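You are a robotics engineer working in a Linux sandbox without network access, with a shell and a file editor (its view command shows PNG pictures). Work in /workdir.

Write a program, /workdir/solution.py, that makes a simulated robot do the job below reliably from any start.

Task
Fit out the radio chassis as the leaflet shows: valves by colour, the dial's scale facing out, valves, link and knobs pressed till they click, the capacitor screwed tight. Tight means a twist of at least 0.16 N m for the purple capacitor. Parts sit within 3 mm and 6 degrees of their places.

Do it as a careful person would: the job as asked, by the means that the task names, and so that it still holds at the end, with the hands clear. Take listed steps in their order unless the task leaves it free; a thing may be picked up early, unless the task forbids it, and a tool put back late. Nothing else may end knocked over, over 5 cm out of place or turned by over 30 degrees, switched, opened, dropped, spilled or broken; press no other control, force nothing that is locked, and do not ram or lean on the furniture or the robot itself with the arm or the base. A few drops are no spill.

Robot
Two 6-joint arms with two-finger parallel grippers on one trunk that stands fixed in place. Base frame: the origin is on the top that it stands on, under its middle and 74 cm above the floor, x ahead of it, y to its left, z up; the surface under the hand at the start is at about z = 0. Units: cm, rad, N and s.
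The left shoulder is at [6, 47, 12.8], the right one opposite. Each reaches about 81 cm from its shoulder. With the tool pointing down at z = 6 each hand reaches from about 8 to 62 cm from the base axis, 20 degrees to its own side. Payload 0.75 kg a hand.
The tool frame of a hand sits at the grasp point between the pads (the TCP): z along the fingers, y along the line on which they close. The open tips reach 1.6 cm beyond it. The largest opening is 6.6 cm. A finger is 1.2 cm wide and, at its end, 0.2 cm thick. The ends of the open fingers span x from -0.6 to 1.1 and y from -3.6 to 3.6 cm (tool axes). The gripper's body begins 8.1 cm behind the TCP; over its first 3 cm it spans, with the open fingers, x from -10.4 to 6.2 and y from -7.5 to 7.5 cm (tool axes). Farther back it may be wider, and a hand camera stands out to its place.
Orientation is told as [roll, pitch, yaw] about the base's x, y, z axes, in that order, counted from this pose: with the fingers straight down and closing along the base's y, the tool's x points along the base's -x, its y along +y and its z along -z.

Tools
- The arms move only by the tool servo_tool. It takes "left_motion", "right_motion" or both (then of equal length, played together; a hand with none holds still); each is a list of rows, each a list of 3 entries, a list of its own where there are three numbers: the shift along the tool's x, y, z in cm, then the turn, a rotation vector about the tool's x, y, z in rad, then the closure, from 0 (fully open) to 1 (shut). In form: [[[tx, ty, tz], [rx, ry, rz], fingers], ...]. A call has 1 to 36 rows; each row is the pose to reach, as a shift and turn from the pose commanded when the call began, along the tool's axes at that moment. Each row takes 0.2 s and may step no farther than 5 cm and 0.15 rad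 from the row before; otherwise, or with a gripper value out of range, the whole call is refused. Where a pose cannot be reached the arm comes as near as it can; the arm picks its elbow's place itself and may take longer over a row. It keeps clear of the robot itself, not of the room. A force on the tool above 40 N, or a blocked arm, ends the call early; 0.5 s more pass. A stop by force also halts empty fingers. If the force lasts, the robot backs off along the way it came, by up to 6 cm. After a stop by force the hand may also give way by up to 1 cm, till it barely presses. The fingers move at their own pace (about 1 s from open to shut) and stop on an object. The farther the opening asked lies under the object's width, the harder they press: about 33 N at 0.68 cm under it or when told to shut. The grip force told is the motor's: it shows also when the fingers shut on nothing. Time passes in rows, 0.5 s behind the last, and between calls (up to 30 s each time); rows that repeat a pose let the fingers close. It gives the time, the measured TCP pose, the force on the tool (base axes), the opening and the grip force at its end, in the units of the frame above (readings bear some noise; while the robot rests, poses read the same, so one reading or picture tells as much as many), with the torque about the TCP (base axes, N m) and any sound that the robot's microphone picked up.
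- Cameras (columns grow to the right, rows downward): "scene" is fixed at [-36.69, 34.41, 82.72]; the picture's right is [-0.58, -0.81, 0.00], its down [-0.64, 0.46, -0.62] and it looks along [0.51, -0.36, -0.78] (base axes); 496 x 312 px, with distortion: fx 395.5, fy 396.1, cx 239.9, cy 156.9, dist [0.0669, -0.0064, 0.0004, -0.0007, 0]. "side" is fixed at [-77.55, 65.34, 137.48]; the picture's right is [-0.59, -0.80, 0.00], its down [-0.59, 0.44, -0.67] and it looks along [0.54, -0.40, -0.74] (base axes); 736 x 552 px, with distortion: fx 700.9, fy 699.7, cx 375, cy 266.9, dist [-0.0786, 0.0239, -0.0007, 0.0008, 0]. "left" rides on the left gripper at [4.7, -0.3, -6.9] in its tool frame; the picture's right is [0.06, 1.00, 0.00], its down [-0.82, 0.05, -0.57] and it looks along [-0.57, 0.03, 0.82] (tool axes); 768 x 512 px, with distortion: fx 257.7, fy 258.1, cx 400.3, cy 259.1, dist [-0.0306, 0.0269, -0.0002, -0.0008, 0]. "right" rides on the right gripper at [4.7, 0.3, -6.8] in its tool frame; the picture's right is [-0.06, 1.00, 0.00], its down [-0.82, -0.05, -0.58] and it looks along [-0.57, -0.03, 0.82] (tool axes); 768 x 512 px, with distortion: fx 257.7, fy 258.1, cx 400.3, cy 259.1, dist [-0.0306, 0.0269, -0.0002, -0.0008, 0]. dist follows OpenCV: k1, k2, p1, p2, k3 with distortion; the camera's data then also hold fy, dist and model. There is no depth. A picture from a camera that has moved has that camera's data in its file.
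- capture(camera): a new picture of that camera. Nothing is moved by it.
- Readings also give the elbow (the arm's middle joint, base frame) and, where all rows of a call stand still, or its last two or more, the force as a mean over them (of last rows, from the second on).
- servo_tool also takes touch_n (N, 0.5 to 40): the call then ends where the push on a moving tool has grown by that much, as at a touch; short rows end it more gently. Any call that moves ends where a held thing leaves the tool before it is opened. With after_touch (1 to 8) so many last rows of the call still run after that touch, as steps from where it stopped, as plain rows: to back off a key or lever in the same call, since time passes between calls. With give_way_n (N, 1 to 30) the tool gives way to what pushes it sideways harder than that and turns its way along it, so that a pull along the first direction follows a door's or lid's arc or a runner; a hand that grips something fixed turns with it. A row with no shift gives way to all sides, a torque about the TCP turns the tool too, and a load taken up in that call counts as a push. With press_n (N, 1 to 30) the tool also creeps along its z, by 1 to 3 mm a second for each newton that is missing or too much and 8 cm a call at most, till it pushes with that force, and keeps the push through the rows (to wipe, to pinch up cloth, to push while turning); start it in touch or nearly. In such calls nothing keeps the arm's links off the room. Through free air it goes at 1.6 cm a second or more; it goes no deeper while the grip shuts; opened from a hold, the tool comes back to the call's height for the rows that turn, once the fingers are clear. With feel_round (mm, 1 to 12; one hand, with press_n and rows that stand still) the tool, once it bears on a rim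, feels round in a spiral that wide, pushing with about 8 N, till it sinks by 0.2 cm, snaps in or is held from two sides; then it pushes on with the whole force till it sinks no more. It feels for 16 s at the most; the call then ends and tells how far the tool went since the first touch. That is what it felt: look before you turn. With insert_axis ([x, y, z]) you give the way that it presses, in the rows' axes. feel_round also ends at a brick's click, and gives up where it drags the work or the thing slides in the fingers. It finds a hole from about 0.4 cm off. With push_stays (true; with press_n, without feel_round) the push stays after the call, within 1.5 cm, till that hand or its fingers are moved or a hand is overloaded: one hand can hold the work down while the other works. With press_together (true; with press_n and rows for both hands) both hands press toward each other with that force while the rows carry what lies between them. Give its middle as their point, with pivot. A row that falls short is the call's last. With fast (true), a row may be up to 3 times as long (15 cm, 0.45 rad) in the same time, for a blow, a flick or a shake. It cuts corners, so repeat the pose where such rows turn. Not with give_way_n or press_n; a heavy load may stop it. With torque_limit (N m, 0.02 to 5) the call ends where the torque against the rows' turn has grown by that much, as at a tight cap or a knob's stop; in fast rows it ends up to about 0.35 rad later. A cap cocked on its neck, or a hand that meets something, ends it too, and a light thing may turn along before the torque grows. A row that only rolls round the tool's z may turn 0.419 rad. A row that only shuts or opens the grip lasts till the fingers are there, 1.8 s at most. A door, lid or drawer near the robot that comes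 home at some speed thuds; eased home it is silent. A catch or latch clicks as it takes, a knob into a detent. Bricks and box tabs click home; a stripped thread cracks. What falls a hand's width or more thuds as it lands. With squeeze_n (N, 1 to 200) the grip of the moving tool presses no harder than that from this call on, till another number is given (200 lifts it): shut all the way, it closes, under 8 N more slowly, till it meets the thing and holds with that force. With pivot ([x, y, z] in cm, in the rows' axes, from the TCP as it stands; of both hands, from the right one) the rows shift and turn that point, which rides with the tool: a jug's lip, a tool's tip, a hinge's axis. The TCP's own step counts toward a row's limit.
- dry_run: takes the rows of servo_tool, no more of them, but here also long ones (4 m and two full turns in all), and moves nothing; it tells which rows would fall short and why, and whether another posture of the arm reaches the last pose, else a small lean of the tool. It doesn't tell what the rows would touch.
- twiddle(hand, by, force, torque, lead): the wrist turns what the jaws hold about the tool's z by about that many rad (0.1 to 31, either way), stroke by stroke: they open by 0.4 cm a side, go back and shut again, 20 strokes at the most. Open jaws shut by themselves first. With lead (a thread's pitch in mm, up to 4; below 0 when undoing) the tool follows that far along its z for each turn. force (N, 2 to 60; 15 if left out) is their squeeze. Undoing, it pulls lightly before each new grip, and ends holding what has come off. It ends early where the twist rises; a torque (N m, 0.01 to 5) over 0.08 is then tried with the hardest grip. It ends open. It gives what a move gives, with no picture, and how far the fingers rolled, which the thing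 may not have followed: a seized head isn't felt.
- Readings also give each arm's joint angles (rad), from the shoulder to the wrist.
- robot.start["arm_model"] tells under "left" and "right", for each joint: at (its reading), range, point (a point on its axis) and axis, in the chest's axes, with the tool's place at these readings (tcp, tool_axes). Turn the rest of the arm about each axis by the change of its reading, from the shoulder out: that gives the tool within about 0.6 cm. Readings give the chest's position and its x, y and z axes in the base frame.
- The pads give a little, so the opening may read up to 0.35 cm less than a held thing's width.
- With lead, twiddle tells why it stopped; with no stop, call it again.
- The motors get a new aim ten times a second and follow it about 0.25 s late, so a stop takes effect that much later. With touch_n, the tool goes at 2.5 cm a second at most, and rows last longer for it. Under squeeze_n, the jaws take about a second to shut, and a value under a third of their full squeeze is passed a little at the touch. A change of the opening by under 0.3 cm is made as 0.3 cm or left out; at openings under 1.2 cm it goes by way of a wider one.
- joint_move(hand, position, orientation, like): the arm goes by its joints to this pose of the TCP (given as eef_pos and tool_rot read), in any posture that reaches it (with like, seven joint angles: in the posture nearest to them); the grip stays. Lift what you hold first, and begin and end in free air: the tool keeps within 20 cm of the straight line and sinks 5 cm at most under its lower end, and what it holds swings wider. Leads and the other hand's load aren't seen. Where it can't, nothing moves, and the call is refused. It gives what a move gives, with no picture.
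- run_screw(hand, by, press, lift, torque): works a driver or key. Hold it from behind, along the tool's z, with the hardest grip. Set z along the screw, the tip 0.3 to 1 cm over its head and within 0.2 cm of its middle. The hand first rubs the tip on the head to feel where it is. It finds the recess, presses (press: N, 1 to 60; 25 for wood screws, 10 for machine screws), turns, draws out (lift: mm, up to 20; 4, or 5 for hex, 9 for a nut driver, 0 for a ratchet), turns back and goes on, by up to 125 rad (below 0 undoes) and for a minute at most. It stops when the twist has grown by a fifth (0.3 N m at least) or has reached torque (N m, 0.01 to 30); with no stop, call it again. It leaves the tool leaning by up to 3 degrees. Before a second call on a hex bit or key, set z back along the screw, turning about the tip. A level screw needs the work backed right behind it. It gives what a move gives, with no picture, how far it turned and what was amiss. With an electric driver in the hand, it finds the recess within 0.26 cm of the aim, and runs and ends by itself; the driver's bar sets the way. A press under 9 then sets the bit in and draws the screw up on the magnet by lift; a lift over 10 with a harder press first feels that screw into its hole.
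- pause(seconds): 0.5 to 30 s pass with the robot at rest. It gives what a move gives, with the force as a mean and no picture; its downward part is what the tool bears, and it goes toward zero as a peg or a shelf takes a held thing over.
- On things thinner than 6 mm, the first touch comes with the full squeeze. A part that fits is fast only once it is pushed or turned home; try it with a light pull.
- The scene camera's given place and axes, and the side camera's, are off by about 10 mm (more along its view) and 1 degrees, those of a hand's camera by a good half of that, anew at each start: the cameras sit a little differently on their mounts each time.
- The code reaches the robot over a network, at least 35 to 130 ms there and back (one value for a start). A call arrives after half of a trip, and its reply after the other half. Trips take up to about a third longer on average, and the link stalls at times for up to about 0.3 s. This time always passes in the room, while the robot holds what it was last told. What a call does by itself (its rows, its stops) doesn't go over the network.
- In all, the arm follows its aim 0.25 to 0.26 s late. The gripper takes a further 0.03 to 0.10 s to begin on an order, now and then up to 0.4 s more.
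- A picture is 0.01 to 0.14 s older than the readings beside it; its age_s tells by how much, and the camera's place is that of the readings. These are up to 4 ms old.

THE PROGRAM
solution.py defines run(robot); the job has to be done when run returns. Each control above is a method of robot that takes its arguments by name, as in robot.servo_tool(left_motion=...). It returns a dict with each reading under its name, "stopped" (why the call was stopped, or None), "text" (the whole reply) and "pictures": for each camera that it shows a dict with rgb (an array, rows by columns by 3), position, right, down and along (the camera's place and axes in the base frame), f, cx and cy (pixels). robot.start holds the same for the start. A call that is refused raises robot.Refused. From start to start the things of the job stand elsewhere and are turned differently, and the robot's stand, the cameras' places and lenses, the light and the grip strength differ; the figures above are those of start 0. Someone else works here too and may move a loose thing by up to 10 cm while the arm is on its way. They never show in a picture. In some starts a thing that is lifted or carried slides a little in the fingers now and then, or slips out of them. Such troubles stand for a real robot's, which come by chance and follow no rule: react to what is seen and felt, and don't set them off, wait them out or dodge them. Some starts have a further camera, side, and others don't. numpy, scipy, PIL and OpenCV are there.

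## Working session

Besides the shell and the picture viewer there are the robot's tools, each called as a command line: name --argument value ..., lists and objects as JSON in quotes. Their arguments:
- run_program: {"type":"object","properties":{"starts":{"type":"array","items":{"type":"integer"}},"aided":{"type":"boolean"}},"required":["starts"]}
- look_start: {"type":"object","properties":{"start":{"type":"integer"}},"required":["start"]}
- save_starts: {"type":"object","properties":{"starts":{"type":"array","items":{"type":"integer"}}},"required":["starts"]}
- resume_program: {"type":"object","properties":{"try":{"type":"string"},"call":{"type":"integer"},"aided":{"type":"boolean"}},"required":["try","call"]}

Start 0 reads:
time: 0.0
left_eef_pos: [39.09, 31.39, 25.43]
left_tool_rot: [0.007, 0.012, 0.0]
left_contact_force: [0.0, 1.3, 0.1]
left_moment: [-0.03, 0.0, 0.02]
left_finger_gap: 6.61
left_grasp_force: 0.2
left_joint angles: [0.442, 0.035, 0.0, 1.44, 0.0, 1.681, 0.44]
left_elbow: [12.3, 43.99, 42.58]
right_eef_pos: [28.81, -2.03, 22.91]
right_tool_rot: [-0.016, 0.009, 0.004]
right_contact_force: [0.6, -0.5, 0.0]
right_moment: [0.04, -0.01, 0.01]
right_finger_gap: 6.61
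right_grasp_force: 0.0
right_joint angles: [1.101, 0.616, 0.0, 0.651, 0.002, 1.895, 1.096]
right_elbow: [16.0, -27.2, 33.9]
chest position: [-0.0, 0.01, 12.81]
chest axes: [[1.0, 0.0004, 0.0], [-0.0004, 1.0, 0.0], [0.0, 0.0, 1.0]]
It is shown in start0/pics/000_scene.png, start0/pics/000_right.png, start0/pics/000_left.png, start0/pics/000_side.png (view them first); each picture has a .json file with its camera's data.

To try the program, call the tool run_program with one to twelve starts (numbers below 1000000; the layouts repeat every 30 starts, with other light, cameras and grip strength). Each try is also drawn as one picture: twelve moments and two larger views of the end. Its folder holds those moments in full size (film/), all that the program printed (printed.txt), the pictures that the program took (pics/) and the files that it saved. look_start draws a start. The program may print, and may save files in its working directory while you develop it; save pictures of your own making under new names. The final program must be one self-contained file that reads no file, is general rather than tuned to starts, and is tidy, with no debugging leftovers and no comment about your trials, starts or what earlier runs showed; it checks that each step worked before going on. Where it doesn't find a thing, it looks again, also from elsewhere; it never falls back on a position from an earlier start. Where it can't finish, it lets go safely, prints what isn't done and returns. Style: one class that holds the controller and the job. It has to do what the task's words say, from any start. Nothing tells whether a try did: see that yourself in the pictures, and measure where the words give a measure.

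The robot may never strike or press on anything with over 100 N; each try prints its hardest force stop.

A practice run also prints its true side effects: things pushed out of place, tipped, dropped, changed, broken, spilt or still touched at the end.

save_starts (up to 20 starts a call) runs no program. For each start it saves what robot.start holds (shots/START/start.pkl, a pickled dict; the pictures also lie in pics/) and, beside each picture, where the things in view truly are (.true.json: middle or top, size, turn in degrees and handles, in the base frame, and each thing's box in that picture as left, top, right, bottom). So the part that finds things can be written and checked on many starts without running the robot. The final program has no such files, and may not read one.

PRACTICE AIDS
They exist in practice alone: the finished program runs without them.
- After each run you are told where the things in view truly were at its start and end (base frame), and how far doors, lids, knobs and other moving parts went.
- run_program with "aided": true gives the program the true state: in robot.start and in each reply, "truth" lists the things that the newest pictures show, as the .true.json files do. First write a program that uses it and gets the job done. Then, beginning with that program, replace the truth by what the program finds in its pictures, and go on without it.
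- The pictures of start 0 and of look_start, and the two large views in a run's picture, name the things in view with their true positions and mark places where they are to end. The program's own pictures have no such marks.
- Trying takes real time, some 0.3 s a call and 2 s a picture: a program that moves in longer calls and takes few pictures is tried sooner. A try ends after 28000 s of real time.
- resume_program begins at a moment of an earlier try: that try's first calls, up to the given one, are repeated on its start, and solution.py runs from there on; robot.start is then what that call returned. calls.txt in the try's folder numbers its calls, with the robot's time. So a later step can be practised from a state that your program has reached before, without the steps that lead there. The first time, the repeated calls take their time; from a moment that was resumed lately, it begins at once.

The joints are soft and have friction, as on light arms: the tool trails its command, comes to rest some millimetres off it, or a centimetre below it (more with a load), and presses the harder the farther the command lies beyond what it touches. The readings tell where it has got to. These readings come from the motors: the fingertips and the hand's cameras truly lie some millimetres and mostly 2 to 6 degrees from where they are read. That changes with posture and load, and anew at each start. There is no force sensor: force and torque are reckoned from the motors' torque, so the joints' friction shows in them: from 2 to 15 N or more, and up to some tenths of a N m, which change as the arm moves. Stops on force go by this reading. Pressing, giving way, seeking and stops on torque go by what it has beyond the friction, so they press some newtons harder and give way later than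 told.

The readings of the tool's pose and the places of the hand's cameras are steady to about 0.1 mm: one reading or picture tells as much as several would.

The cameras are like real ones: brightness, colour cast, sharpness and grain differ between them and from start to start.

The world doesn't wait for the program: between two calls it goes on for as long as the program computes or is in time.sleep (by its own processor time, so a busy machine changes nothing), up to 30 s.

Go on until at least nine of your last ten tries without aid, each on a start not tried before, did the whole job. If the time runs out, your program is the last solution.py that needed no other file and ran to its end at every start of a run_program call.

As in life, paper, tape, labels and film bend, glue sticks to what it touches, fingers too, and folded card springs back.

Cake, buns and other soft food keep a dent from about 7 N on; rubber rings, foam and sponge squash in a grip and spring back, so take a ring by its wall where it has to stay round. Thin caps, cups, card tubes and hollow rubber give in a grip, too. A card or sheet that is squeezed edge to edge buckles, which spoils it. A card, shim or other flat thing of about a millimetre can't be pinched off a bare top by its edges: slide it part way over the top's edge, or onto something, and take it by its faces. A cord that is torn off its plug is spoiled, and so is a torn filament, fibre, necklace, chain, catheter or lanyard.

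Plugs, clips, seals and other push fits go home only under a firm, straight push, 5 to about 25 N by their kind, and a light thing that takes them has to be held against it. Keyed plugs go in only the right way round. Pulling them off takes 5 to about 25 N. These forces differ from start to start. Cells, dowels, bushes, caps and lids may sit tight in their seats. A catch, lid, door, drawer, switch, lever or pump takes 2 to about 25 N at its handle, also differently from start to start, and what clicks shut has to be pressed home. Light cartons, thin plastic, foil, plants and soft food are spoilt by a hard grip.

```bash
cd /workdir; ls -laR . | head -60; nproc; free -g; python3 -c "import cv2, scipy, numpy; print(cv2.__version__, scipy.__version__, numpy.__version__)"; python3 --version
```

```text
.:
total 16
drwxr-xr-x  4 agent agent 4096 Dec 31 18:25 .
drwxr-xr-x 22 root  root  4096 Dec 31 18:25 ..
drwxr-xr-x  2 agent agent 4096 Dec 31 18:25 pics
drwxr-xr-x  3 agent agent 4096 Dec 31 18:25 start0

./pics:
total 8
drwxr-xr-x 2 agent agent 4096 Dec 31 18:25 .
drwxr-xr-x 4 agent agent 4096 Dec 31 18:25 ..

./start0:
total 12
drwxr-xr-x 3 agent agent 4096 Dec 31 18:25 .
drwxr-xr-x 4 agent agent 4096 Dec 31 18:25 ..
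drwxr-xr-x 2 agent agent 4096 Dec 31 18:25 pics

./start0/pics:
total 1972
drwxr-xr-x 2 agent agent   4096 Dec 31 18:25 .
drwxr-xr-x 3 agent agent   4096 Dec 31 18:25 ..
-rw-r--r-- 1 agent agent    274 Jan  1  1970 000_left.json
-rw-r--r-- 1 agent agent 522666 Jan  1  1970 000_left.png
-rw-r--r-- 1 agent agent    277 Jan  1  1970 000_right.json
-rw-r--r-- 1 agent agent 608824 Jan  1  1970 000_right.png
-rw-r--r-- 1 agent agent    275 Jan  1  1970 000_scene.json
-rw-r--r-- 1 agent agent 305905 Jan  1  1970 000_scene.png
-rw-r--r-- 1 agent agent    273 Jan  1  1970 000_side.json
-rw-r--r-- 1 agent agent 549269 Jan  1  1970 000_side.png
2
               total        used        free      shared  buff/cache   available
Mem:               3           0           3           0           0           3
Swap:              0           0           0
4.12.0 1.16.1 2.3.5
Python 3.13.15
```

View /workdir/start0/pics/000_scene.png

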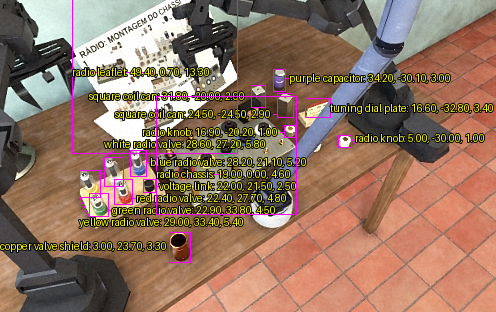

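View /workdir/start0/pics/000_right.png

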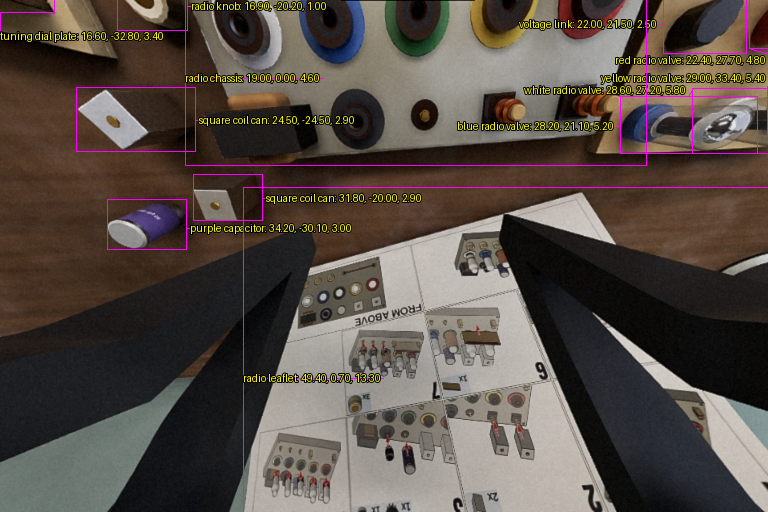

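View /workdir/start0/pics/000_left.png

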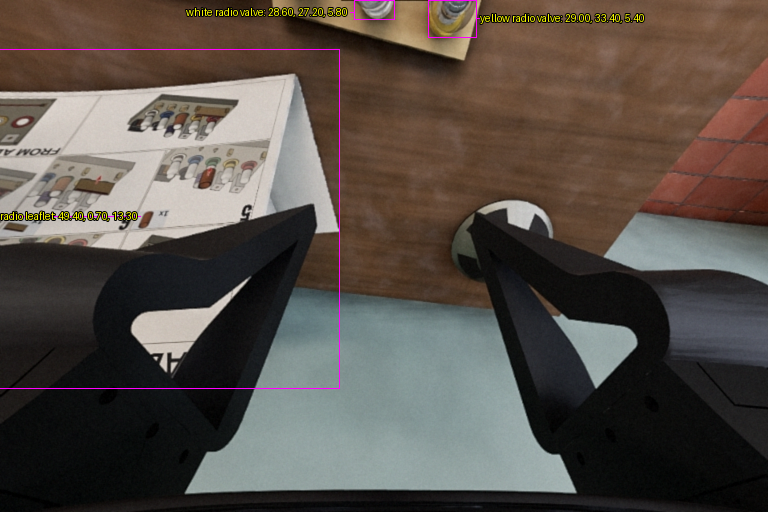

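View /workdir/start0/pics/000_side.png

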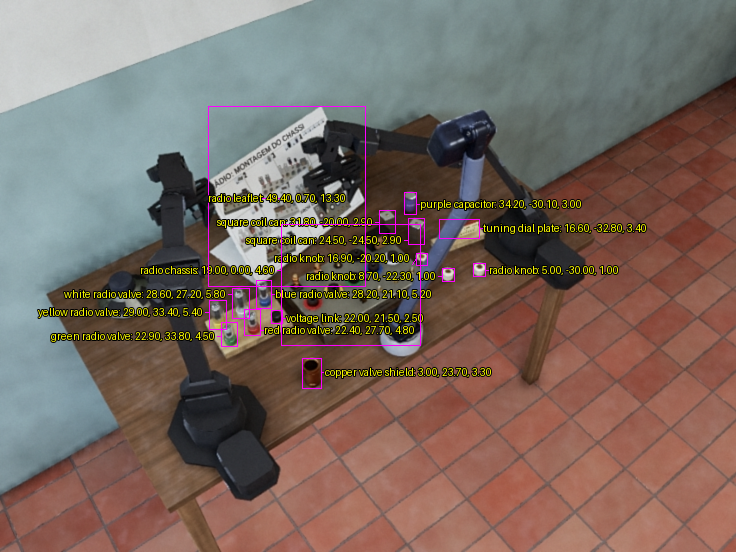

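save_starts --starts '[0,1,2,3,4,5,6,7,8,9,10,11,12,13,14,15,16,17,18,19]'

```text
shots/0: start.pkl, pics/000_scene.true.json, pics/000_right.true.json, pics/000_left.true.json, pics/000_side.true.json
shots/1: start.pkl, pics/000_scene.true.json, pics/000_right.true.json, pics/000_left.true.json, pics/000_side.true.json
shots/2: start.pkl, pics/000_scene.true.json, pics/000_right.true.json, pics/000_left.true.json, pics/000_side.true.json
shots/3: start.pkl, pics/000_scene.true.json, pics/000_right.true.json, pics/000_left.true.json, pics/000_side.true.json
shots/4: start.pkl, pics/000_scene.true.json, pics/000_right.true.json, pics/000_left.true.json, pics/000_side.true.json
shots/5: start.pkl, pics/000_scene.true.json, pics/000_right.true.json, pics/000_left.true.json, pics/000_side.true.json
shots/6: start.pkl, pics/000_scene.true.json, pics/000_right.true.json, pics/000_left.true.json, pics/000_side.true.json
shots/7: start.pkl, pics/000_scene.true.json, pics/000_right.true.json, pics/000_left.true.json, pics/000_side.true.json
shots/8: start.pkl, pics/000_scene.true.json, pics/000_right.true.json, pics/000_left.true.json, pics/000_side.true.json
shots/9: start.pkl, pics/000_scene.true.json, pics/000_right.true.json, pics/000_left.true.json, pics/000_side.true.json
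shots/10: start.pkl, pics/000_scene.true.json, pics/000_right.true.json, pics/000_left.true.json, pics/000_side.true.json
shots/11: start.pkl, pics/000_scene.true.json, pics/000_right.true.json, pics/000_left.true.json, pics/000_side.true.json
shots/12: start.pkl, pics/000_scene.true.json, pics/000_right.true.json, pics/000_left.true.json, pics/000_side.true.json
shots/13: start.pkl, pics/000_scene.true.json, pics/000_right.true.json, pics/000_left.true.json, pics/000_side.true.json
shots/14: start.pkl, pics/000_scene.true.json, pics/000_right.true.json, pics/000_left.true.json, pics/000_side.true.json
shots/15: start.pkl, pics/000_scene.true.json, pics/000_right.true.json, pics/000_left.true.json, pics/000_side.true.json
shots/16: start.pkl, pics/000_scene.true.json, pics/000_right.true.json, pics/000_left.true.json, pics/000_side.true.json
shots/17: start.pkl, pics/000_scene.true.json, pics/000_right.true.json, pics/000_left.true.json, pics/000_side.true.json
shots/18: start.pkl, pics/000_scene.true.json, pics/000_right.true.json, pics/000_left.true.json, pics/000_side.true.json
shots/19: start.pkl, pics/000_scene.true.json, pics/000_right.true.json, pics/000_left.true.json, pics/000_side.true.json
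```

```bash
cd /workdir; cat start0/pics/*.json; ls -R shots | head -40; pip list 2>/dev/null
```

```text
{"position": [34.43, 30.99, 32.41], "right": [-0.0586, 0.9983, 0.0073], "down": [0.8246, 0.0443, 0.564], "along": [0.5627, 0.0391, -0.8257], "f": 257.7, "cx": 400.3, "cy": 259.1, "fy": 258.1, "dist": [-0.0306, 0.0269, -0.0002, -0.0008, 0], "model": "radial", "age_s": 0.022}{"position": [24.16, -1.64, 29.82], "right": [0.0569, 0.9982, -0.0167], "down": [0.8222, -0.0374, 0.5681], "along": [0.5664, -0.0461, -0.8228], "f": 257.7, "cx": 400.3, "cy": 259.1, "fy": 258.1, "dist": [-0.0306, 0.0269, -0.0002, -0.0008, 0], "model": "radial", "age_s": 0.041}{"position": [-36.69, 34.41, 82.72], "right": [-0.5832, -0.8123, 0.0], "down": [-0.635, 0.4559, -0.6236], "along": [0.5066, -0.3637, -0.7817], "f": 395.5, "cx": 239.9, "cy": 156.9, "fy": 396.1, "dist": [0.0669, -0.0064, 0.0004, -0.0007, 0], "model": "radial", "age_s": 0.036}{"position": [-77.55, 65.34, 137.48], "right": [-0.5938, -0.8046, 0.0], "down": [-0.5947, 0.4389, -0.6736], "along": [0.542, -0.4, -0.7391], "f": 700.9, "cx": 375.0, "cy": 266.9, "fy": 699.7, "dist": [-0.0786, 0.0239, -0.0007, 0.0008, 0], "model": "radial", "age_s": 0.036}shots:
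0
1
10
11
12
13
14
15
16
17
18
19
2
3
4
5
6
7
8
9

shots/0:
pics
start.pkl

shots/0/pics:
000_left.json
000_left.png
000_left.true.json
000_right.json
000_right.png
000_right.true.json
000_scene.json
000_scene.png
000_scene.true.json
000_side.json
000_side.png
000_side.true.json
```

save_starts --starts '[20,21,22,23,24,25,26,27,28,29]'

```text
shots/20: start.pkl, pics/000_scene.true.json, pics/000_right.true.json, pics/000_left.true.json, pics/000_side.true.json
shots/21: start.pkl, pics/000_scene.true.json, pics/000_right.true.json, pics/000_left.true.json, pics/000_side.true.json
shots/22: start.pkl, pics/000_scene.true.json, pics/000_right.true.json, pics/000_left.true.json, pics/000_side.true.json
shots/23: start.pkl, pics/000_scene.true.json, pics/000_right.true.json, pics/000_left.true.json, pics/000_side.true.json
shots/24: start.pkl, pics/000_scene.true.json, pics/000_right.true.json, pics/000_left.true.json, pics/000_side.true.json
shots/25: start.pkl, pics/000_scene.true.json, pics/000_right.true.json, pics/000_left.true.json, pics/000_side.true.json
shots/26: start.pkl, pics/000_scene.true.json, pics/000_right.true.json, pics/000_left.true.json, pics/000_side.true.json
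shots/27: start.pkl, pics/000_scene.true.json, pics/000_right.true.json, pics/000_left.true.json, pics/000_side.true.json
shots/28: start.pkl, pics/000_scene.true.json, pics/000_right.true.json, pics/000_left.true.json, pics/000_side.true.json
shots/29: start.pkl, pics/000_scene.true.json, pics/000_right.true.json, pics/000_left.true.json, pics/000_side.true.json
```

```bash
cd /workdir; mkdir -p dev v; cat > dev/mont.py <<'E'
import sys,cv2,numpy as np
def mont(files,out,cols=3,scale=1.0,labels=None):
    ims=[cv2.imread(f) if isinstance(f,str) else f for f in files]
    h=max(i.shape[0] for i in ims); w=max(i.shape[1] for i in ims)
    rows=(len(ims)+cols-1)//cols
    M=np.zeros((rows*h,cols*w,3),np.uint8)
    for k,i in enumerate(ims):
        r,c=divmod(k,cols); M[r*h:r*h+i.shape[0],c*w:c*w+i.shape[1]]=i
        if labels: cv2.putText(M,str(labels[k]),(c*w+4,r*h+18),0,0.6,(0,255,255),2)
    if scale!=1: M=cv2.resize(M,None,fx=scale,fy=scale,interpolation=cv2.INTER_AREA if scale<1 else cv2.INTER_CUBIC)
    cv2.imwrite(out,M)
if __name__=='__main__':
    mont(sys.argv[4:],sys.argv[1],int(sys.argv[2]),float(sys.argv[3]),labels=[f.split('/')[-1][:-4] if 'shots' not in f else f.split('/')[1] for f in sys.argv[4:]])
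E
python3 dev/mont.py v/a.png 4 1 $(for i in 0 1 2 3 4 5 6 7 8 9 10 11 12 13 14 15; do echo shots/$i/pics/000_scene.png; done)
python3 - <<'E'
import json,glob
for s in range(30):
    T={}
    for c in ['side','scene','left','right']:
        try: d=json.load(open(f'shots/{s}/pics/000_{c}.true.json'))
        except: continue
        for t in d['things']: T[(t['name'],tuple(t['centre']))]=t
    print(s,len(T), ' | '.join(f"{n.replace('radio ','').replace(' valve','')[:7]} {c[0]:.0f},{c[1]:.0f},{t['yaw']:.0f}" for (n,c),t in sorted(T.items()) if n.split()[0] not in ('red','green','blue','yellow','xwhite')))
E
```

```text
0 16 copper  3,24,-117 | purple  34,-30,-115 | chassis 19,0,-90 | knob 5,-30,-110 | knob 9,-22,-96 | knob 17,-20,-98 | leaflet 49,1,-77 | square  24,-24,-68 | square  32,-20,-96 | tuning  17,-33,-101 | voltage 22,22,-94 | white 29,27,-94
1 16 copper  9,20,-109 | purple  34,-36,-63 | chassis 19,0,-90 | knob 1,-34,-63 | knob 9,-21,-86 | knob 10,-27,-128 | leaflet 45,-8,-85 | square  27,-30,-66 | square  27,-22,-89 | tuning  18,-31,-99 | voltage 17,30,-108 | white 25,34,-108
2 16 copper  10,20,-109 | purple  24,-38,-94 | chassis 19,0,-90 | knob 2,-24,-113 | knob 11,-30,-55 | knob 12,-24,-94 | leaflet 49,-6,-104 | square  26,-28,-83 | square  30,-20,-70 | tuning  19,-27,-90 | voltage 20,27,-98 | white 28,32,-98
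3 16 copper  5,32,-80 | purple  37,-27,-61 | chassis 19,10,-90 | knob 8,-14,-102 | knob 9,-28,-104 | knob 16,-11,-80 | leaflet 46,0,-79 | square  26,-18,-101 | square  27,-10,-67 | tuning  16,-23,-103 | voltage 23,39,-111 | white 31,42,-111
4 16 copper  -0,18,-80 | purple  27,-41,-95 | chassis 19,0,-90 | knob -2,-19,-84 | knob 3,-30,-121 | knob 9,-27,-64 | leaflet 44,-1,-90 | square  24,-20,-105 | square  30,-35,-72 | tuning  17,-26,-94 | voltage 21,22,-78 | white 25,29,-78
5 16 copper  7,22,-93 | purple  35,-39,-74 | knob 2,-17,-106 | knob 7,-23,-72 | knob 7,-31,-78 | loudspe 53,48,-75 | square  24,-36,-82 | square  27,-23,-115 | tuning  18,-30,-88 | valve b 27,35,-124 | voltage 21,31,-124 | white 30,33,-124
6 16 copper  11,29,-120 | purple  25,-42,-92 | chassis 19,0,-90 | knob -2,-20,-84 | knob -1,-28,-103 | knob 5,-28,-120 | leaflet 42,-1,-83 | square  24,-26,-98 | square  38,-27,-67 | tuning  18,-31,-84 | voltage 28,26,-61 | white 30,35,-61
7 16 copper  11,21,-104 | purple  37,-28,-86 | chassis 19,0,-90 | knob -1,-15,-61 | knob 5,-20,-117 | knob 10,-33,-104 | leaflet 47,6,-88 | square  26,-33,-122 | square  33,-14,-88 | tuning  18,-28,-99 | voltage 18,25,-87 | white 24,31,-87
8 16 copper  9,25,-82 | purple  33,-42,-116 | chassis 19,0,-90 | knob 4,-34,-61 | knob 7,-26,-98 | knob 10,-20,-88 | leaflet 43,-10,-92 | square  21,-37,-87 | square  27,-27,-90 | tuning  19,-25,-101 | voltage 22,23,-81 | white 27,30,-81
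9 16 copper  5,22,-106 | purple  35,-38,-127 | chassis 19,0,-90 | knob 5,-18,-115 | knob 7,-26,-61 | knob 20,-40,-67 | leaflet 42,8,-84 | square  28,-35,-88 | square  30,-22,-114 | tuning  20,-28,-109 | voltage 18,24,-91 | white 24,30,-91
10 16 copper  5,15,-109 | purple  36,-37,-90 | chassis 19,0,-90 | knob -1,-29,-110 | knob -0,-20,-111 | knob 6,-30,-63 | leaflet 49,-3,-91 | square  27,-25,-100 | square  38,-31,-59 | tuning  17,-26,-83 | voltage 25,26,-86 | white 30,32,-86
11 16 copper  12,29,-56 | purple  38,-29,-108 | knob -1,-36,-76 | knob 4,-25,-118 | knob 10,-24,-98 | loudspe 53,48,-75 | square  27,-37,-111 | square  28,-25,-105 | tuning  17,-29,-105 | valve b 22,35,-89 | voltage 20,28,-89 | white 26,35,-89
12 16 copper  13,27,-97 | purple  25,-42,-111 | chassis 19,0,-90 | knob -1,-22,-125 | knob -0,-30,-85 | knob 20,-37,-87 | leaflet 45,-10,-83 | square  25,-31,-86 | square  25,-23,-79 | tuning  14,-25,-86 | voltage 23,29,-102 | white 31,34,-102
13 16 copper  12,28,-126 | purple  39,-39,-85 | chassis 19,0,-90 | knob 2,-16,-74 | knob 8,-27,-115 | knob 14,-37,-106 | leaflet 47,-7,-77 | square  27,-24,-86 | square  29,-32,-113 | tuning  19,-25,-80 | voltage 20,22,-93 | white 26,28,-93
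14 16 copper  11,22,-75 | purple  39,-36,-78 | chassis 19,0,-90 | knob 2,-20,-128 | knob 3,-32,-88 | knob 8,-21,-55 | leaflet 46,1,-83 | square  25,-20,-110 | square  27,-28,-99 | tuning  18,-31,-82 | voltage 24,23,-80 | white 29,30,-80
15 16 copper  3,19,-98 | purple  27,-39,-106 | knob -1,-32,-84 | knob -0,-9,-80 | knob 10,-18,-125 | loudspe 53,53,-75 | square  27,-27,-63 | square  29,-21,-82 | tuning  19,-21,-108 | valve b 24,34,-84 | voltage 22,28,-84 | white 27,34,-84
16 16 copper  12,28,-51 | purple  27,-44,-65 | chassis 19,0,-90 | knob 2,-24,-51 | knob 5,-31,-60 | knob 8,-23,-98 | leaflet 44,-11,-92 | square  26,-20,-102 | square  26,-32,-63 | tuning  16,-31,-80 | voltage 22,21,-87 | white 28,28,-87
17 16 copper  14,22,-121 | purple  35,-37,-70 | chassis 19,0,-90 | knob 1,-13,-63 | knob 2,-32,-94 | knob 7,-27,-104 | leaflet 44,-9,-87 | square  23,-37,-115 | square  28,-27,-64 | tuning  16,-27,-102 | voltage 26,27,-75 | white 30,34,-75
18 16 copper  3,16,-51 | purple  36,-36,-55 | knob 2,-24,-112 | knob 3,-12,-90 | knob 14,-36,-125 | leaflet 50,1,-82 | square  31,-20,-66 | square  32,-29,-118 | tuning  21,-28,-84 | valve b 25,29,-80 | voltage 23,22,-80 | white 28,30,-80
19 16 copper  3,22,-57 | purple  20,-43,-76 | chassis 19,0,-90 | knob 1,-31,-91 | knob 2,-21,-97 | knob 11,-34,-59 | leaflet 46,-9,-94 | square  28,-23,-84 | square  30,-30,-101 | tuning  19,-30,-109 | voltage 24,24,-86 | white 30,30,-86
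20 16 copper  4,25,-65 | dial bl 18,-33,-69 | purple  29,-43,-128 | knob 1,-18,-77 | knob 4,-29,-60 | knob 5,-23,-114 | loudspe 53,48,-75 | square  27,-31,-84 | square  27,-25,-54 | tuning  18,-33,-69 | voltage 19,27,-104 | white 26,31,-104
21 16 copper  5,25,-62 | dial bl 17,-28,-66 | purple  24,-41,-87 | knob 0,-12,-116 | knob 8,-34,-86 | knob 8,-20,-83 | square  33,-27,-69 | square  41,-31,-68 | tuning  17,-28,-66 | valve b 22,35,-106 | voltage 18,30,-106 | white 25,34,-106
22 16 copper  13,26,-87 | purple  30,-42,-76 | chassis 19,0,-90 | knob 0,-13,-76 | knob 1,-29,-56 | knob 13,-32,-121 | leaflet 46,-2,-77 | square  14,-21,-116 | square  27,-27,-117 | tuning  20,-34,-96 | voltage 22,28,-101 | white 30,33,-101
23 16 copper  3,31,-107 | dial bl 20,-18,-84 | purple  16,-30,-81 | knob 2,-19,-73 | knob 11,-10,-108 | knob 22,-32,-118 | square  28,-11,-82 | square  30,-20,-112 | tuning  20,-18,-84 | valve b 22,41,-103 | voltage 18,35,-103 | white 25,40,-103
24 16 copper  7,27,-73 | purple  38,-39,-56 | chassis 19,0,-90 | knob -1,-23,-73 | knob 0,-31,-82 | knob 6,-25,-95 | leaflet 45,-6,-87 | square  29,-31,-85 | square  30,-21,-75 | tuning  18,-30,-62 | voltage 18,22,-92 | white 25,28,-92
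25 16 copper  7,28,-76 | dial bl 17,-32,-75 | purple  26,-40,-63 | knob -1,-29,-125 | knob 3,-19,-99 | knob 6,-35,-108 | square  28,-27,-90 | square  38,-31,-54 | tuning  17,-32,-75 | valve b 19,31,-91 | voltage 16,25,-91 | white 22,31,-91
26 16 copper  5,22,-69 | purple  33,-40,-101 | knob -1,-26,-115 | knob 7,-24,-65 | knob 8,-30,-55 | leaflet 46,-11,-102 | square  14,-21,-115 | square  24,-20,-102 | tuning  18,-32,-63 | valve b 26,32,-84 | voltage 23,25,-84 | white 29,32,-84
27 16 copper  1,16,-111 | purple  20,-40,-66 | chassis 19,0,-90 | knob 2,-18,-75 | knob 4,-29,-128 | knob 14,-36,-107 | leaflet 46,-4,-99 | square  28,-22,-72 | square  39,-32,-113 | tuning  18,-25,-56 | voltage 27,27,-70 | white 31,35,-70
28 16 copper  0,24,-127 | dial bl 16,-30,-79 | purple  36,-41,-71 | knob 3,-32,-80 | knob 5,-10,-58 | knob 7,-20,-118 | loudspe 53,48,-75 | square  30,-21,-97 | square  33,-31,-100 | tuning  16,-30,-79 | voltage 18,24,-102 | white 26,28,-102
29 16 copper  1,31,-123 | purple  16,-38,-110 | knob 2,-18,-96 | knob 3,-23,-66 | knob 10,-20,-62 | loudspe 53,53,-75 | square  25,-21,-72 | square  35,-27,-72 | tuning  17,-24,-105 | valve b 22,34,-96 | voltage 18,28,-96 | white 25,34,-96
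```

View /workdir/v/a.png

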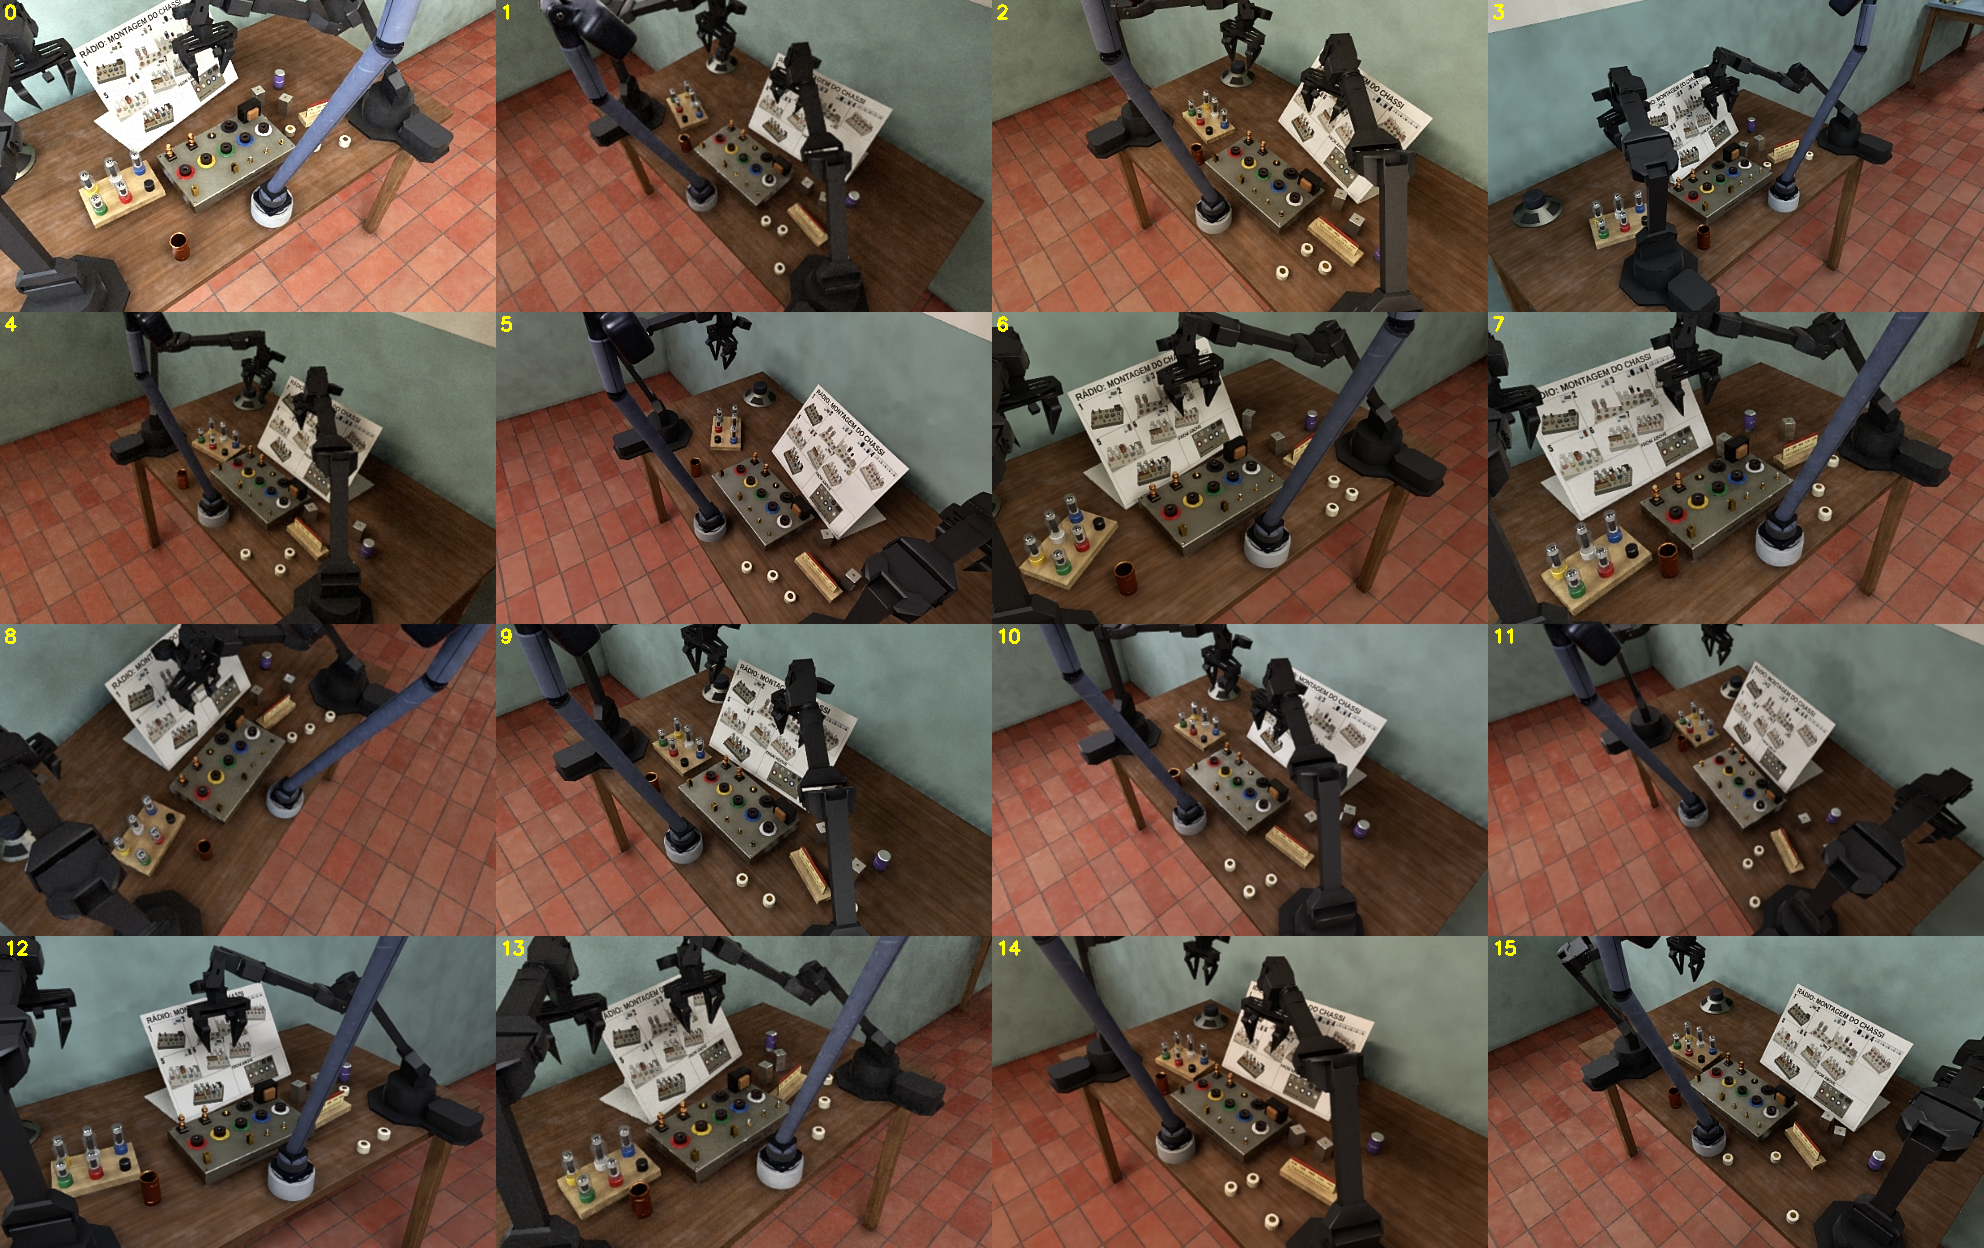

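```bash
cd /workdir; python3 - <<'E'
import json,glob,pickle,numpy as np
names={}
for s in range(30):
    T={}
    for c in ['side','scene','left','right']:
        try: d=json.load(open(f'shots/{s}/pics/000_{c}.true.json'))
        except: continue
        for t in d['things']: T[(t['name'],tuple(t['centre']))]=t; names.setdefault(t['name'],set()).add((tuple(t['size']),tuple(t['foot_top_z']),tuple(k for k in t if k not in('name','centre','size','yaw','tilt','foot_top_z','box'))))
        extra=[k for k in d if k not in('time_s','things')]
        if extra: print(extra)
    st=pickle.load(open(f'shots/{s}/start.pkl','rb'))
    ch=[(t['centre'],t['yaw']) for t in T.values() if t['name']=='radio chassis']
    print(s,ch,list(st['pictures']),st['left_eef_pos'],st['right_eef_pos'],st['arm_model']['left']['point'][1],st['arm_model']['right']['point'][1],st['chest position'],[ (round(st['pictures'][c]['f']),st['pictures'][c]['rgb'].shape[:2]) for c in st['pictures']])
for n,v in names.items(): print(n,v)
E
```

```text
0 [([19.0, 0.0, 4.6], -90.0)] ['scene', 'right', 'left', 'side'] [39.09, 31.39, 25.43] [28.81, -2.03, 22.91] [6.0, 47.0, 0.0] [6.0, -47.0, 0.0] [-0.0, 0.01, 12.81] [(396, (312, 496)), (258, (512, 768)), (258, (512, 768)), (701, (552, 736))]
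1 [([19.0, 0.0, 4.6], -90.0)] ['scene', 'right', 'left', 'side'] [27.84, 21.83, 32.13] [35.09, -4.14, 22.94] [6.0, 47.0, 0.0] [6.0, -47.0, 0.0] [0.01, -0.0, 12.79] [(307, (312, 496)), (258, (512, 768)), (258, (512, 768)), (701, (552, 736))]
2 [([19.0, 0.0, 4.6], -90.0)] ['scene', 'right', 'left', 'side'] [33.19, 25.48, 26.13] [34.96, -5.25, 22.91] [6.0, 47.0, 0.0] [6.0, -47.0, 0.0] [-0.0, -0.02, 12.79] [(343, (312, 496)), (258, (512, 768)), (258, (512, 768)), (701, (552, 736))]
3 [([19.0, 10.0, 4.6], -90.0)] ['scene', 'right', 'left', 'side'] [29.5, 36.78, 27.47] [28.88, -0.02, 22.9] [6.0, 47.0, 0.0] [6.0, -47.0, 0.0] [-0.01, -0.01, 12.8] [(420, (312, 496)), (258, (512, 768)), (258, (512, 768)), (558, (552, 736))]
4 [([19.0, 0.0, 4.6], -90.0)] ['scene', 'right', 'left', 'side'] [35.48, 22.02, 23.05] [34.76, -6.36, 22.93] [6.0, 47.0, 0.0] [6.0, -47.0, 0.0] [0.0, -0.0, 12.79] [(420, (312, 496)), (258, (512, 768)), (258, (512, 768)), (701, (552, 736))]
5 [] ['scene', 'right', 'left', 'side'] [31.12, 44.28, 26.7] [39.58, -47.09, 20.36] [6.0, 47.0, 0.0] [6.0, -47.0, 0.0] [0.0, -0.01, 12.79] [(336, (312, 496)), (258, (512, 768)), (258, (512, 768)), (701, (552, 736))]
6 [([19.0, 0.0, 4.6], -90.0)] ['scene', 'right', 'left', 'side'] [40.1, 30.52, 23.13] [28.81, -1.94, 22.91] [6.0, 47.0, 0.0] [6.0, -47.0, 0.0] [0.0, -0.0, 12.79] [(420, (312, 496)), (258, (512, 768)), (258, (512, 768)), (701, (552, 736))]
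7 [([19.0, 0.0, 4.6], -90.0)] ['scene', 'right', 'left', 'side'] [39.4, 34.43, 23.11] [28.82, -1.48, 22.93] [6.0, 47.0, 0.0] [6.0, -47.0, 0.0] [0.02, 0.0, 12.81] [(420, (312, 496)), (258, (512, 768)), (258, (512, 768)), (701, (552, 736))]
8 [([19.0, 0.0, 4.6], -90.0)] ['scene', 'right', 'left', 'side'] [41.56, 37.82, 23.11] [28.83, -1.5, 22.93] [6.0, 47.0, 0.0] [6.0, -47.0, 0.0] [-0.0, 0.0, 12.8] [(360, (312, 496)), (258, (512, 768)), (258, (512, 768)), (701, (552, 736))]
9 [([19.0, 0.0, 4.6], -90.0)] ['scene', 'right', 'left', 'side'] [27.02, 22.88, 32.48] [35.1, -3.66, 22.95] [6.0, 47.0, 0.0] [6.0, -47.0, 0.0] [-0.01, -0.02, 12.8] [(385, (312, 496)), (258, (512, 768)), (258, (512, 768)), (701, (552, 736))]
10 [([19.0, 0.0, 4.6], -90.0)] ['scene', 'right', 'left', 'side'] [29.15, 20.04, 26.76] [28.8, -2.39, 22.94] [6.0, 47.0, 0.0] [6.0, -47.0, 0.0] [0.01, -0.0, 12.8] [(326, (312, 496)), (258, (512, 768)), (258, (512, 768)), (701, (552, 736))]
11 [] ['scene', 'right', 'left', 'side'] [36.88, 39.78, 27.01] [39.55, -46.91, 20.31] [6.0, 47.0, 0.0] [6.0, -47.0, 0.0] [0.02, 0.01, 12.8] [(299, (312, 496)), (258, (512, 768)), (258, (512, 768)), (538, (552, 736))]
12 [([19.0, 0.0, 4.6], -90.0)] ['scene', 'right', 'left', 'side'] [36.31, 36.8, 29.62] [28.92, -0.23, 22.85] [6.0, 47.0, 0.0] [6.0, -47.0, 0.0] [-0.0, 0.01, 12.8] [(420, (312, 496)), (258, (512, 768)), (258, (512, 768)), (701, (552, 736))]
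13 [([19.0, 0.0, 4.6], -90.0)] ['scene', 'right', 'left', 'side'] [33.6, 24.85, 26.76] [28.8, -2.2, 26.1] [6.0, 47.0, 0.0] [6.0, -47.0, 0.0] [-0.0, 0.01, 12.8] [(420, (312, 496)), (258, (512, 768)), (258, (512, 768)), (701, (552, 736))]
14 [([19.0, 0.0, 4.6], -90.0)] ['scene', 'right', 'left', 'side'] [40.43, 37.51, 25.24] [28.73, -2.61, 22.92] [6.0, 47.0, 0.0] [6.0, -47.0, 0.0] [-0.0, -0.01, 12.79] [(350, (312, 496)), (258, (512, 768)), (258, (512, 768)), (701, (552, 736))]
15 [] ['scene', 'right', 'left', 'side'] [28.8, 40.24, 28.84] [39.55, -46.94, 20.34] [6.0, 47.0, 0.0] [6.0, -47.0, 0.0] [-0.02, -0.0, 12.8] [(357, (312, 496)), (258, (512, 768)), (258, (512, 768)), (701, (552, 736))]
16 [([19.0, 0.0, 4.6], -90.0)] ['scene', 'right', 'left', 'side'] [35.63, 30.34, 25.57] [28.91, -1.09, 22.87] [6.0, 47.0, 0.0] [6.0, -47.0, 0.0] [-0.01, 0.02, 12.81] [(359, (312, 496)), (258, (512, 768)), (258, (512, 768)), (701, (552, 736))]
17 [([19.0, 0.0, 4.6], -90.0)] ['scene', 'right', 'left', 'side'] [36.41, 37.78, 25.97] [34.98, -4.98, 22.88] [6.0, 47.0, 0.0] [6.0, -47.0, 0.0] [-0.02, -0.01, 12.78] [(420, (312, 496)), (258, (512, 768)), (258, (512, 768)), (462, (552, 736))]
18 [] ['scene', 'right', 'left', 'side'] [31.87, 15.17, 23.09] [27.87, -7.39, 28.29] [6.0, 47.0, 0.0] [6.0, -47.0, 0.0] [0.0, -0.0, 12.79] [(420, (312, 496)), (258, (512, 768)), (258, (512, 768)), (550, (552, 736))]
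19 [([19.0, 0.0, 4.6], -90.0)] ['scene', 'right', 'left', 'side'] [30.1, 18.49, 26.18] [28.7, -2.9, 22.9] [6.0, 47.0, 0.0] [6.0, -47.0, 0.0] [0.02, 0.01, 12.79] [(391, (312, 496)), (258, (512, 768)), (258, (512, 768)), (637, (552, 736))]
20 [] ['scene', 'right', 'left', 'side'] [35.41, 46.04, 30.23] [39.56, -46.98, 20.33] [6.0, 47.0, 0.0] [6.0, -47.0, 0.0] [0.02, -0.01, 12.8] [(420, (312, 496)), (258, (512, 768)), (258, (512, 768)), (552, (552, 736))]
21 [] ['scene', 'right', 'left', 'side'] [26.37, 32.51, 32.65] [39.56, -47.05, 20.36] [6.0, 47.0, 0.0] [6.0, -47.0, 0.0] [-0.02, 0.02, 12.79] [(330, (312, 496)), (258, (512, 768)), (258, (512, 768)), (541, (552, 736))]
22 [([19.0, 0.0, 4.6], -90.0)] ['scene', 'right', 'left', 'side'] [31.78, 31.02, 33.27] [28.58, -3.94, 27.15] [6.0, 47.0, 0.0] [6.0, -47.0, 0.0] [-0.01, -0.02, 12.78] [(382, (312, 496)), (258, (512, 768)), (258, (512, 768)), (483, (552, 736))]
23 [] ['scene', 'right', 'left', 'side'] [26.82, 32.16, 36.01] [39.56, -47.12, 20.32] [6.0, 47.0, 0.0] [6.0, -47.0, 0.0] [-0.03, 0.0, 12.8] [(420, (312, 496)), (258, (512, 768)), (258, (512, 768)), (688, (552, 736))]
24 [([19.0, 0.0, 4.6], -90.0)] ['scene', 'right', 'left', 'side'] [35.29, 27.31, 26.26] [28.07, -6.68, 25.17] [6.0, 47.0, 0.0] [6.0, -47.0, 0.0] [-0.02, 0.02, 12.8] [(420, (312, 496)), (258, (512, 768)), (258, (512, 768)), (701, (552, 736))]
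25 [] ['scene', 'right', 'left', 'side'] [27.78, 31.31, 36.21] [39.6, -47.04, 20.37] [6.0, 47.0, 0.0] [6.0, -47.0, 0.0] [0.01, 0.0, 12.82] [(420, (312, 496)), (258, (512, 768)), (258, (512, 768)), (572, (552, 736))]
26 [] ['scene', 'right', 'left', 'side'] [36.17, 26.25, 23.16] [34.48, -7.59, 22.96] [6.0, 47.0, 0.0] [6.0, -47.0, 0.0] [-0.03, -0.02, 12.8] [(420, (312, 496)), (258, (512, 768)), (258, (512, 768)), (701, (552, 736))]
27 [([19.0, 0.0, 4.6], -90.0)] ['scene', 'right', 'left', 'side'] [33.11, 25.53, 25.55] [35.1, -3.56, 22.9] [6.0, 47.0, 0.0] [6.0, -47.0, 0.0] [0.01, -0.01, 12.79] [(311, (312, 496)), (258, (512, 768)), (258, (512, 768)), (701, (552, 736))]
28 [] ['scene', 'right', 'left', 'side'] [38.56, 44.33, 28.15] [39.52, -46.97, 20.31] [6.0, 47.0, 0.0] [6.0, -47.0, 0.0] [0.0, 0.0, 12.81] [(360, (312, 496)), (258, (512, 768)), (258, (512, 768)), (701, (552, 736))]
29 [] ['scene', 'right', 'left', 'side'] [30.85, 35.95, 30.21] [39.74, -47.1, 29.7] [6.0, 47.0, 0.0] [6.0, -47.0, 0.0] [-0.01, 0.0, 12.79] [(420, (312, 496)), (258, (512, 768)), (258, (512, 768)), (701, (552, 736))]
copper valve shield {((3.8, 3.8, 6.6), (0.0, 6.6), ())}
square coil can {((3.1, 3.1, 5.8), (0.0, 5.8), ())}
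tuning dial plate {((12.0, 0.4, 5.5), (0.6, 6.1), ())}
red radio valve {((3.0, 3.0, 8.0), (0.9, 8.8), ())}
yellow radio valve {((3.4, 3.4, 9.2), (0.9, 10.0), ())}
green radio valve {((3.0, 3.0, 7.4), (0.9, 8.2), ())}
blue radio valve {((3.0, 3.0, 8.8), (0.9, 9.6), ())}
white radio valve {((3.4, 3.4, 9.9), (0.9, 10.8), ())}
voltage link {((2.5, 2.5, 3.4), (0.9, 4.2), ())}
purple capacitor {((3.2, 3.2, 6.0), (0.0, 6.0), ())}
radio knob {((2.9, 2.9, 2.0), (0.0, 2.0), ())}
radio chassis {((32.0, 19.0, 9.2), (0.0, 9.2), ())}
radio leaflet {((42.0, 19.3, 26.5), (0.0, 26.5), ())}
valve block {((18.0, 11.6, 2.0), (0.0, 2.0), ())}
radio loudspeaker {((15.0, 15.0, 6.8), (0.0, 6.8), ())}
dial block {((14.4, 4.4, 2.0), (0.0, 2.0), ())}
```

look_start --start 3

```text
time: 0.0
left_eef_pos: [29.5, 36.78, 27.47]
left_tool_rot: [0.007, 0.01, -0.002]
left_contact_force: [0.7, 0.9, -0.1]
left_moment: [0.01, -0.02, -0.02]
left_finger_gap: 6.6
left_grasp_force: 0.1
left_joint angles: [0.412, -0.321, 0.0, 1.747, -0.002, 1.728, 0.408]
left_elbow: [2.5, 48.5, 43.18]
right_eef_pos: [28.88, -0.02, 22.9]
right_tool_rot: [-0.014, 0.007, 0.003]
right_contact_force: [0.4, -1.1, 0.3]
right_moment: [0.02, -0.01, 0.01]
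right_finger_gap: 6.6
right_grasp_force: 0.1
right_joint angles: [1.117, 0.817, 0.0, 0.274, 0.002, 2.066, 1.114]
right_elbow: [17.4, -23.7, 29.01]
chest position: [-0.01, -0.01, 12.8]
chest axes: [[1.0, 0.0, 0.0], [0.0, 1.0, 0.0], [0.0, 0.0, 1.0]]
pictures: runs/003_start3/pics/000_scene.png, runs/003_start3/pics/000_right.png, runs/003_start3/pics/000_left.png, runs/003_start3/pics/000_side.png
```

View /workdir/runs/003_start3/pics/000_right.png

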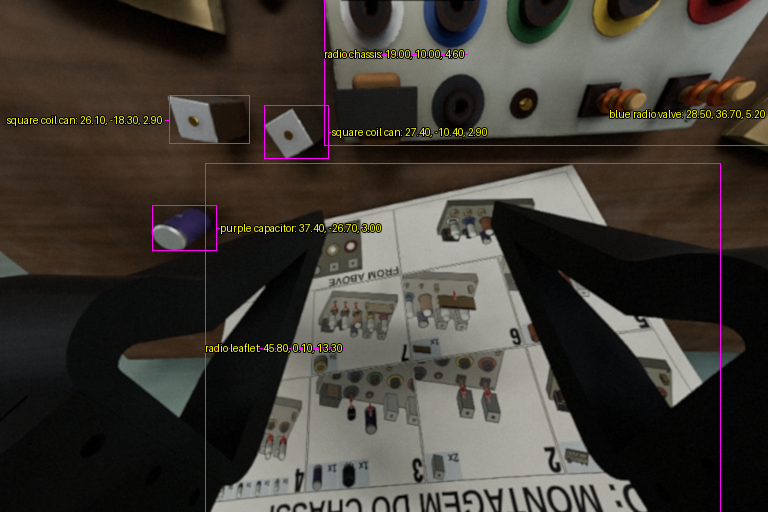

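```bash
cd /workdir; python3 dev/mont.py v/a.png 3 0.8 $(for i in 1 2 4 5 9 18 22 24 26; do echo shots/$i/pics/000_right.png; done)
```

```text
(no output)
```

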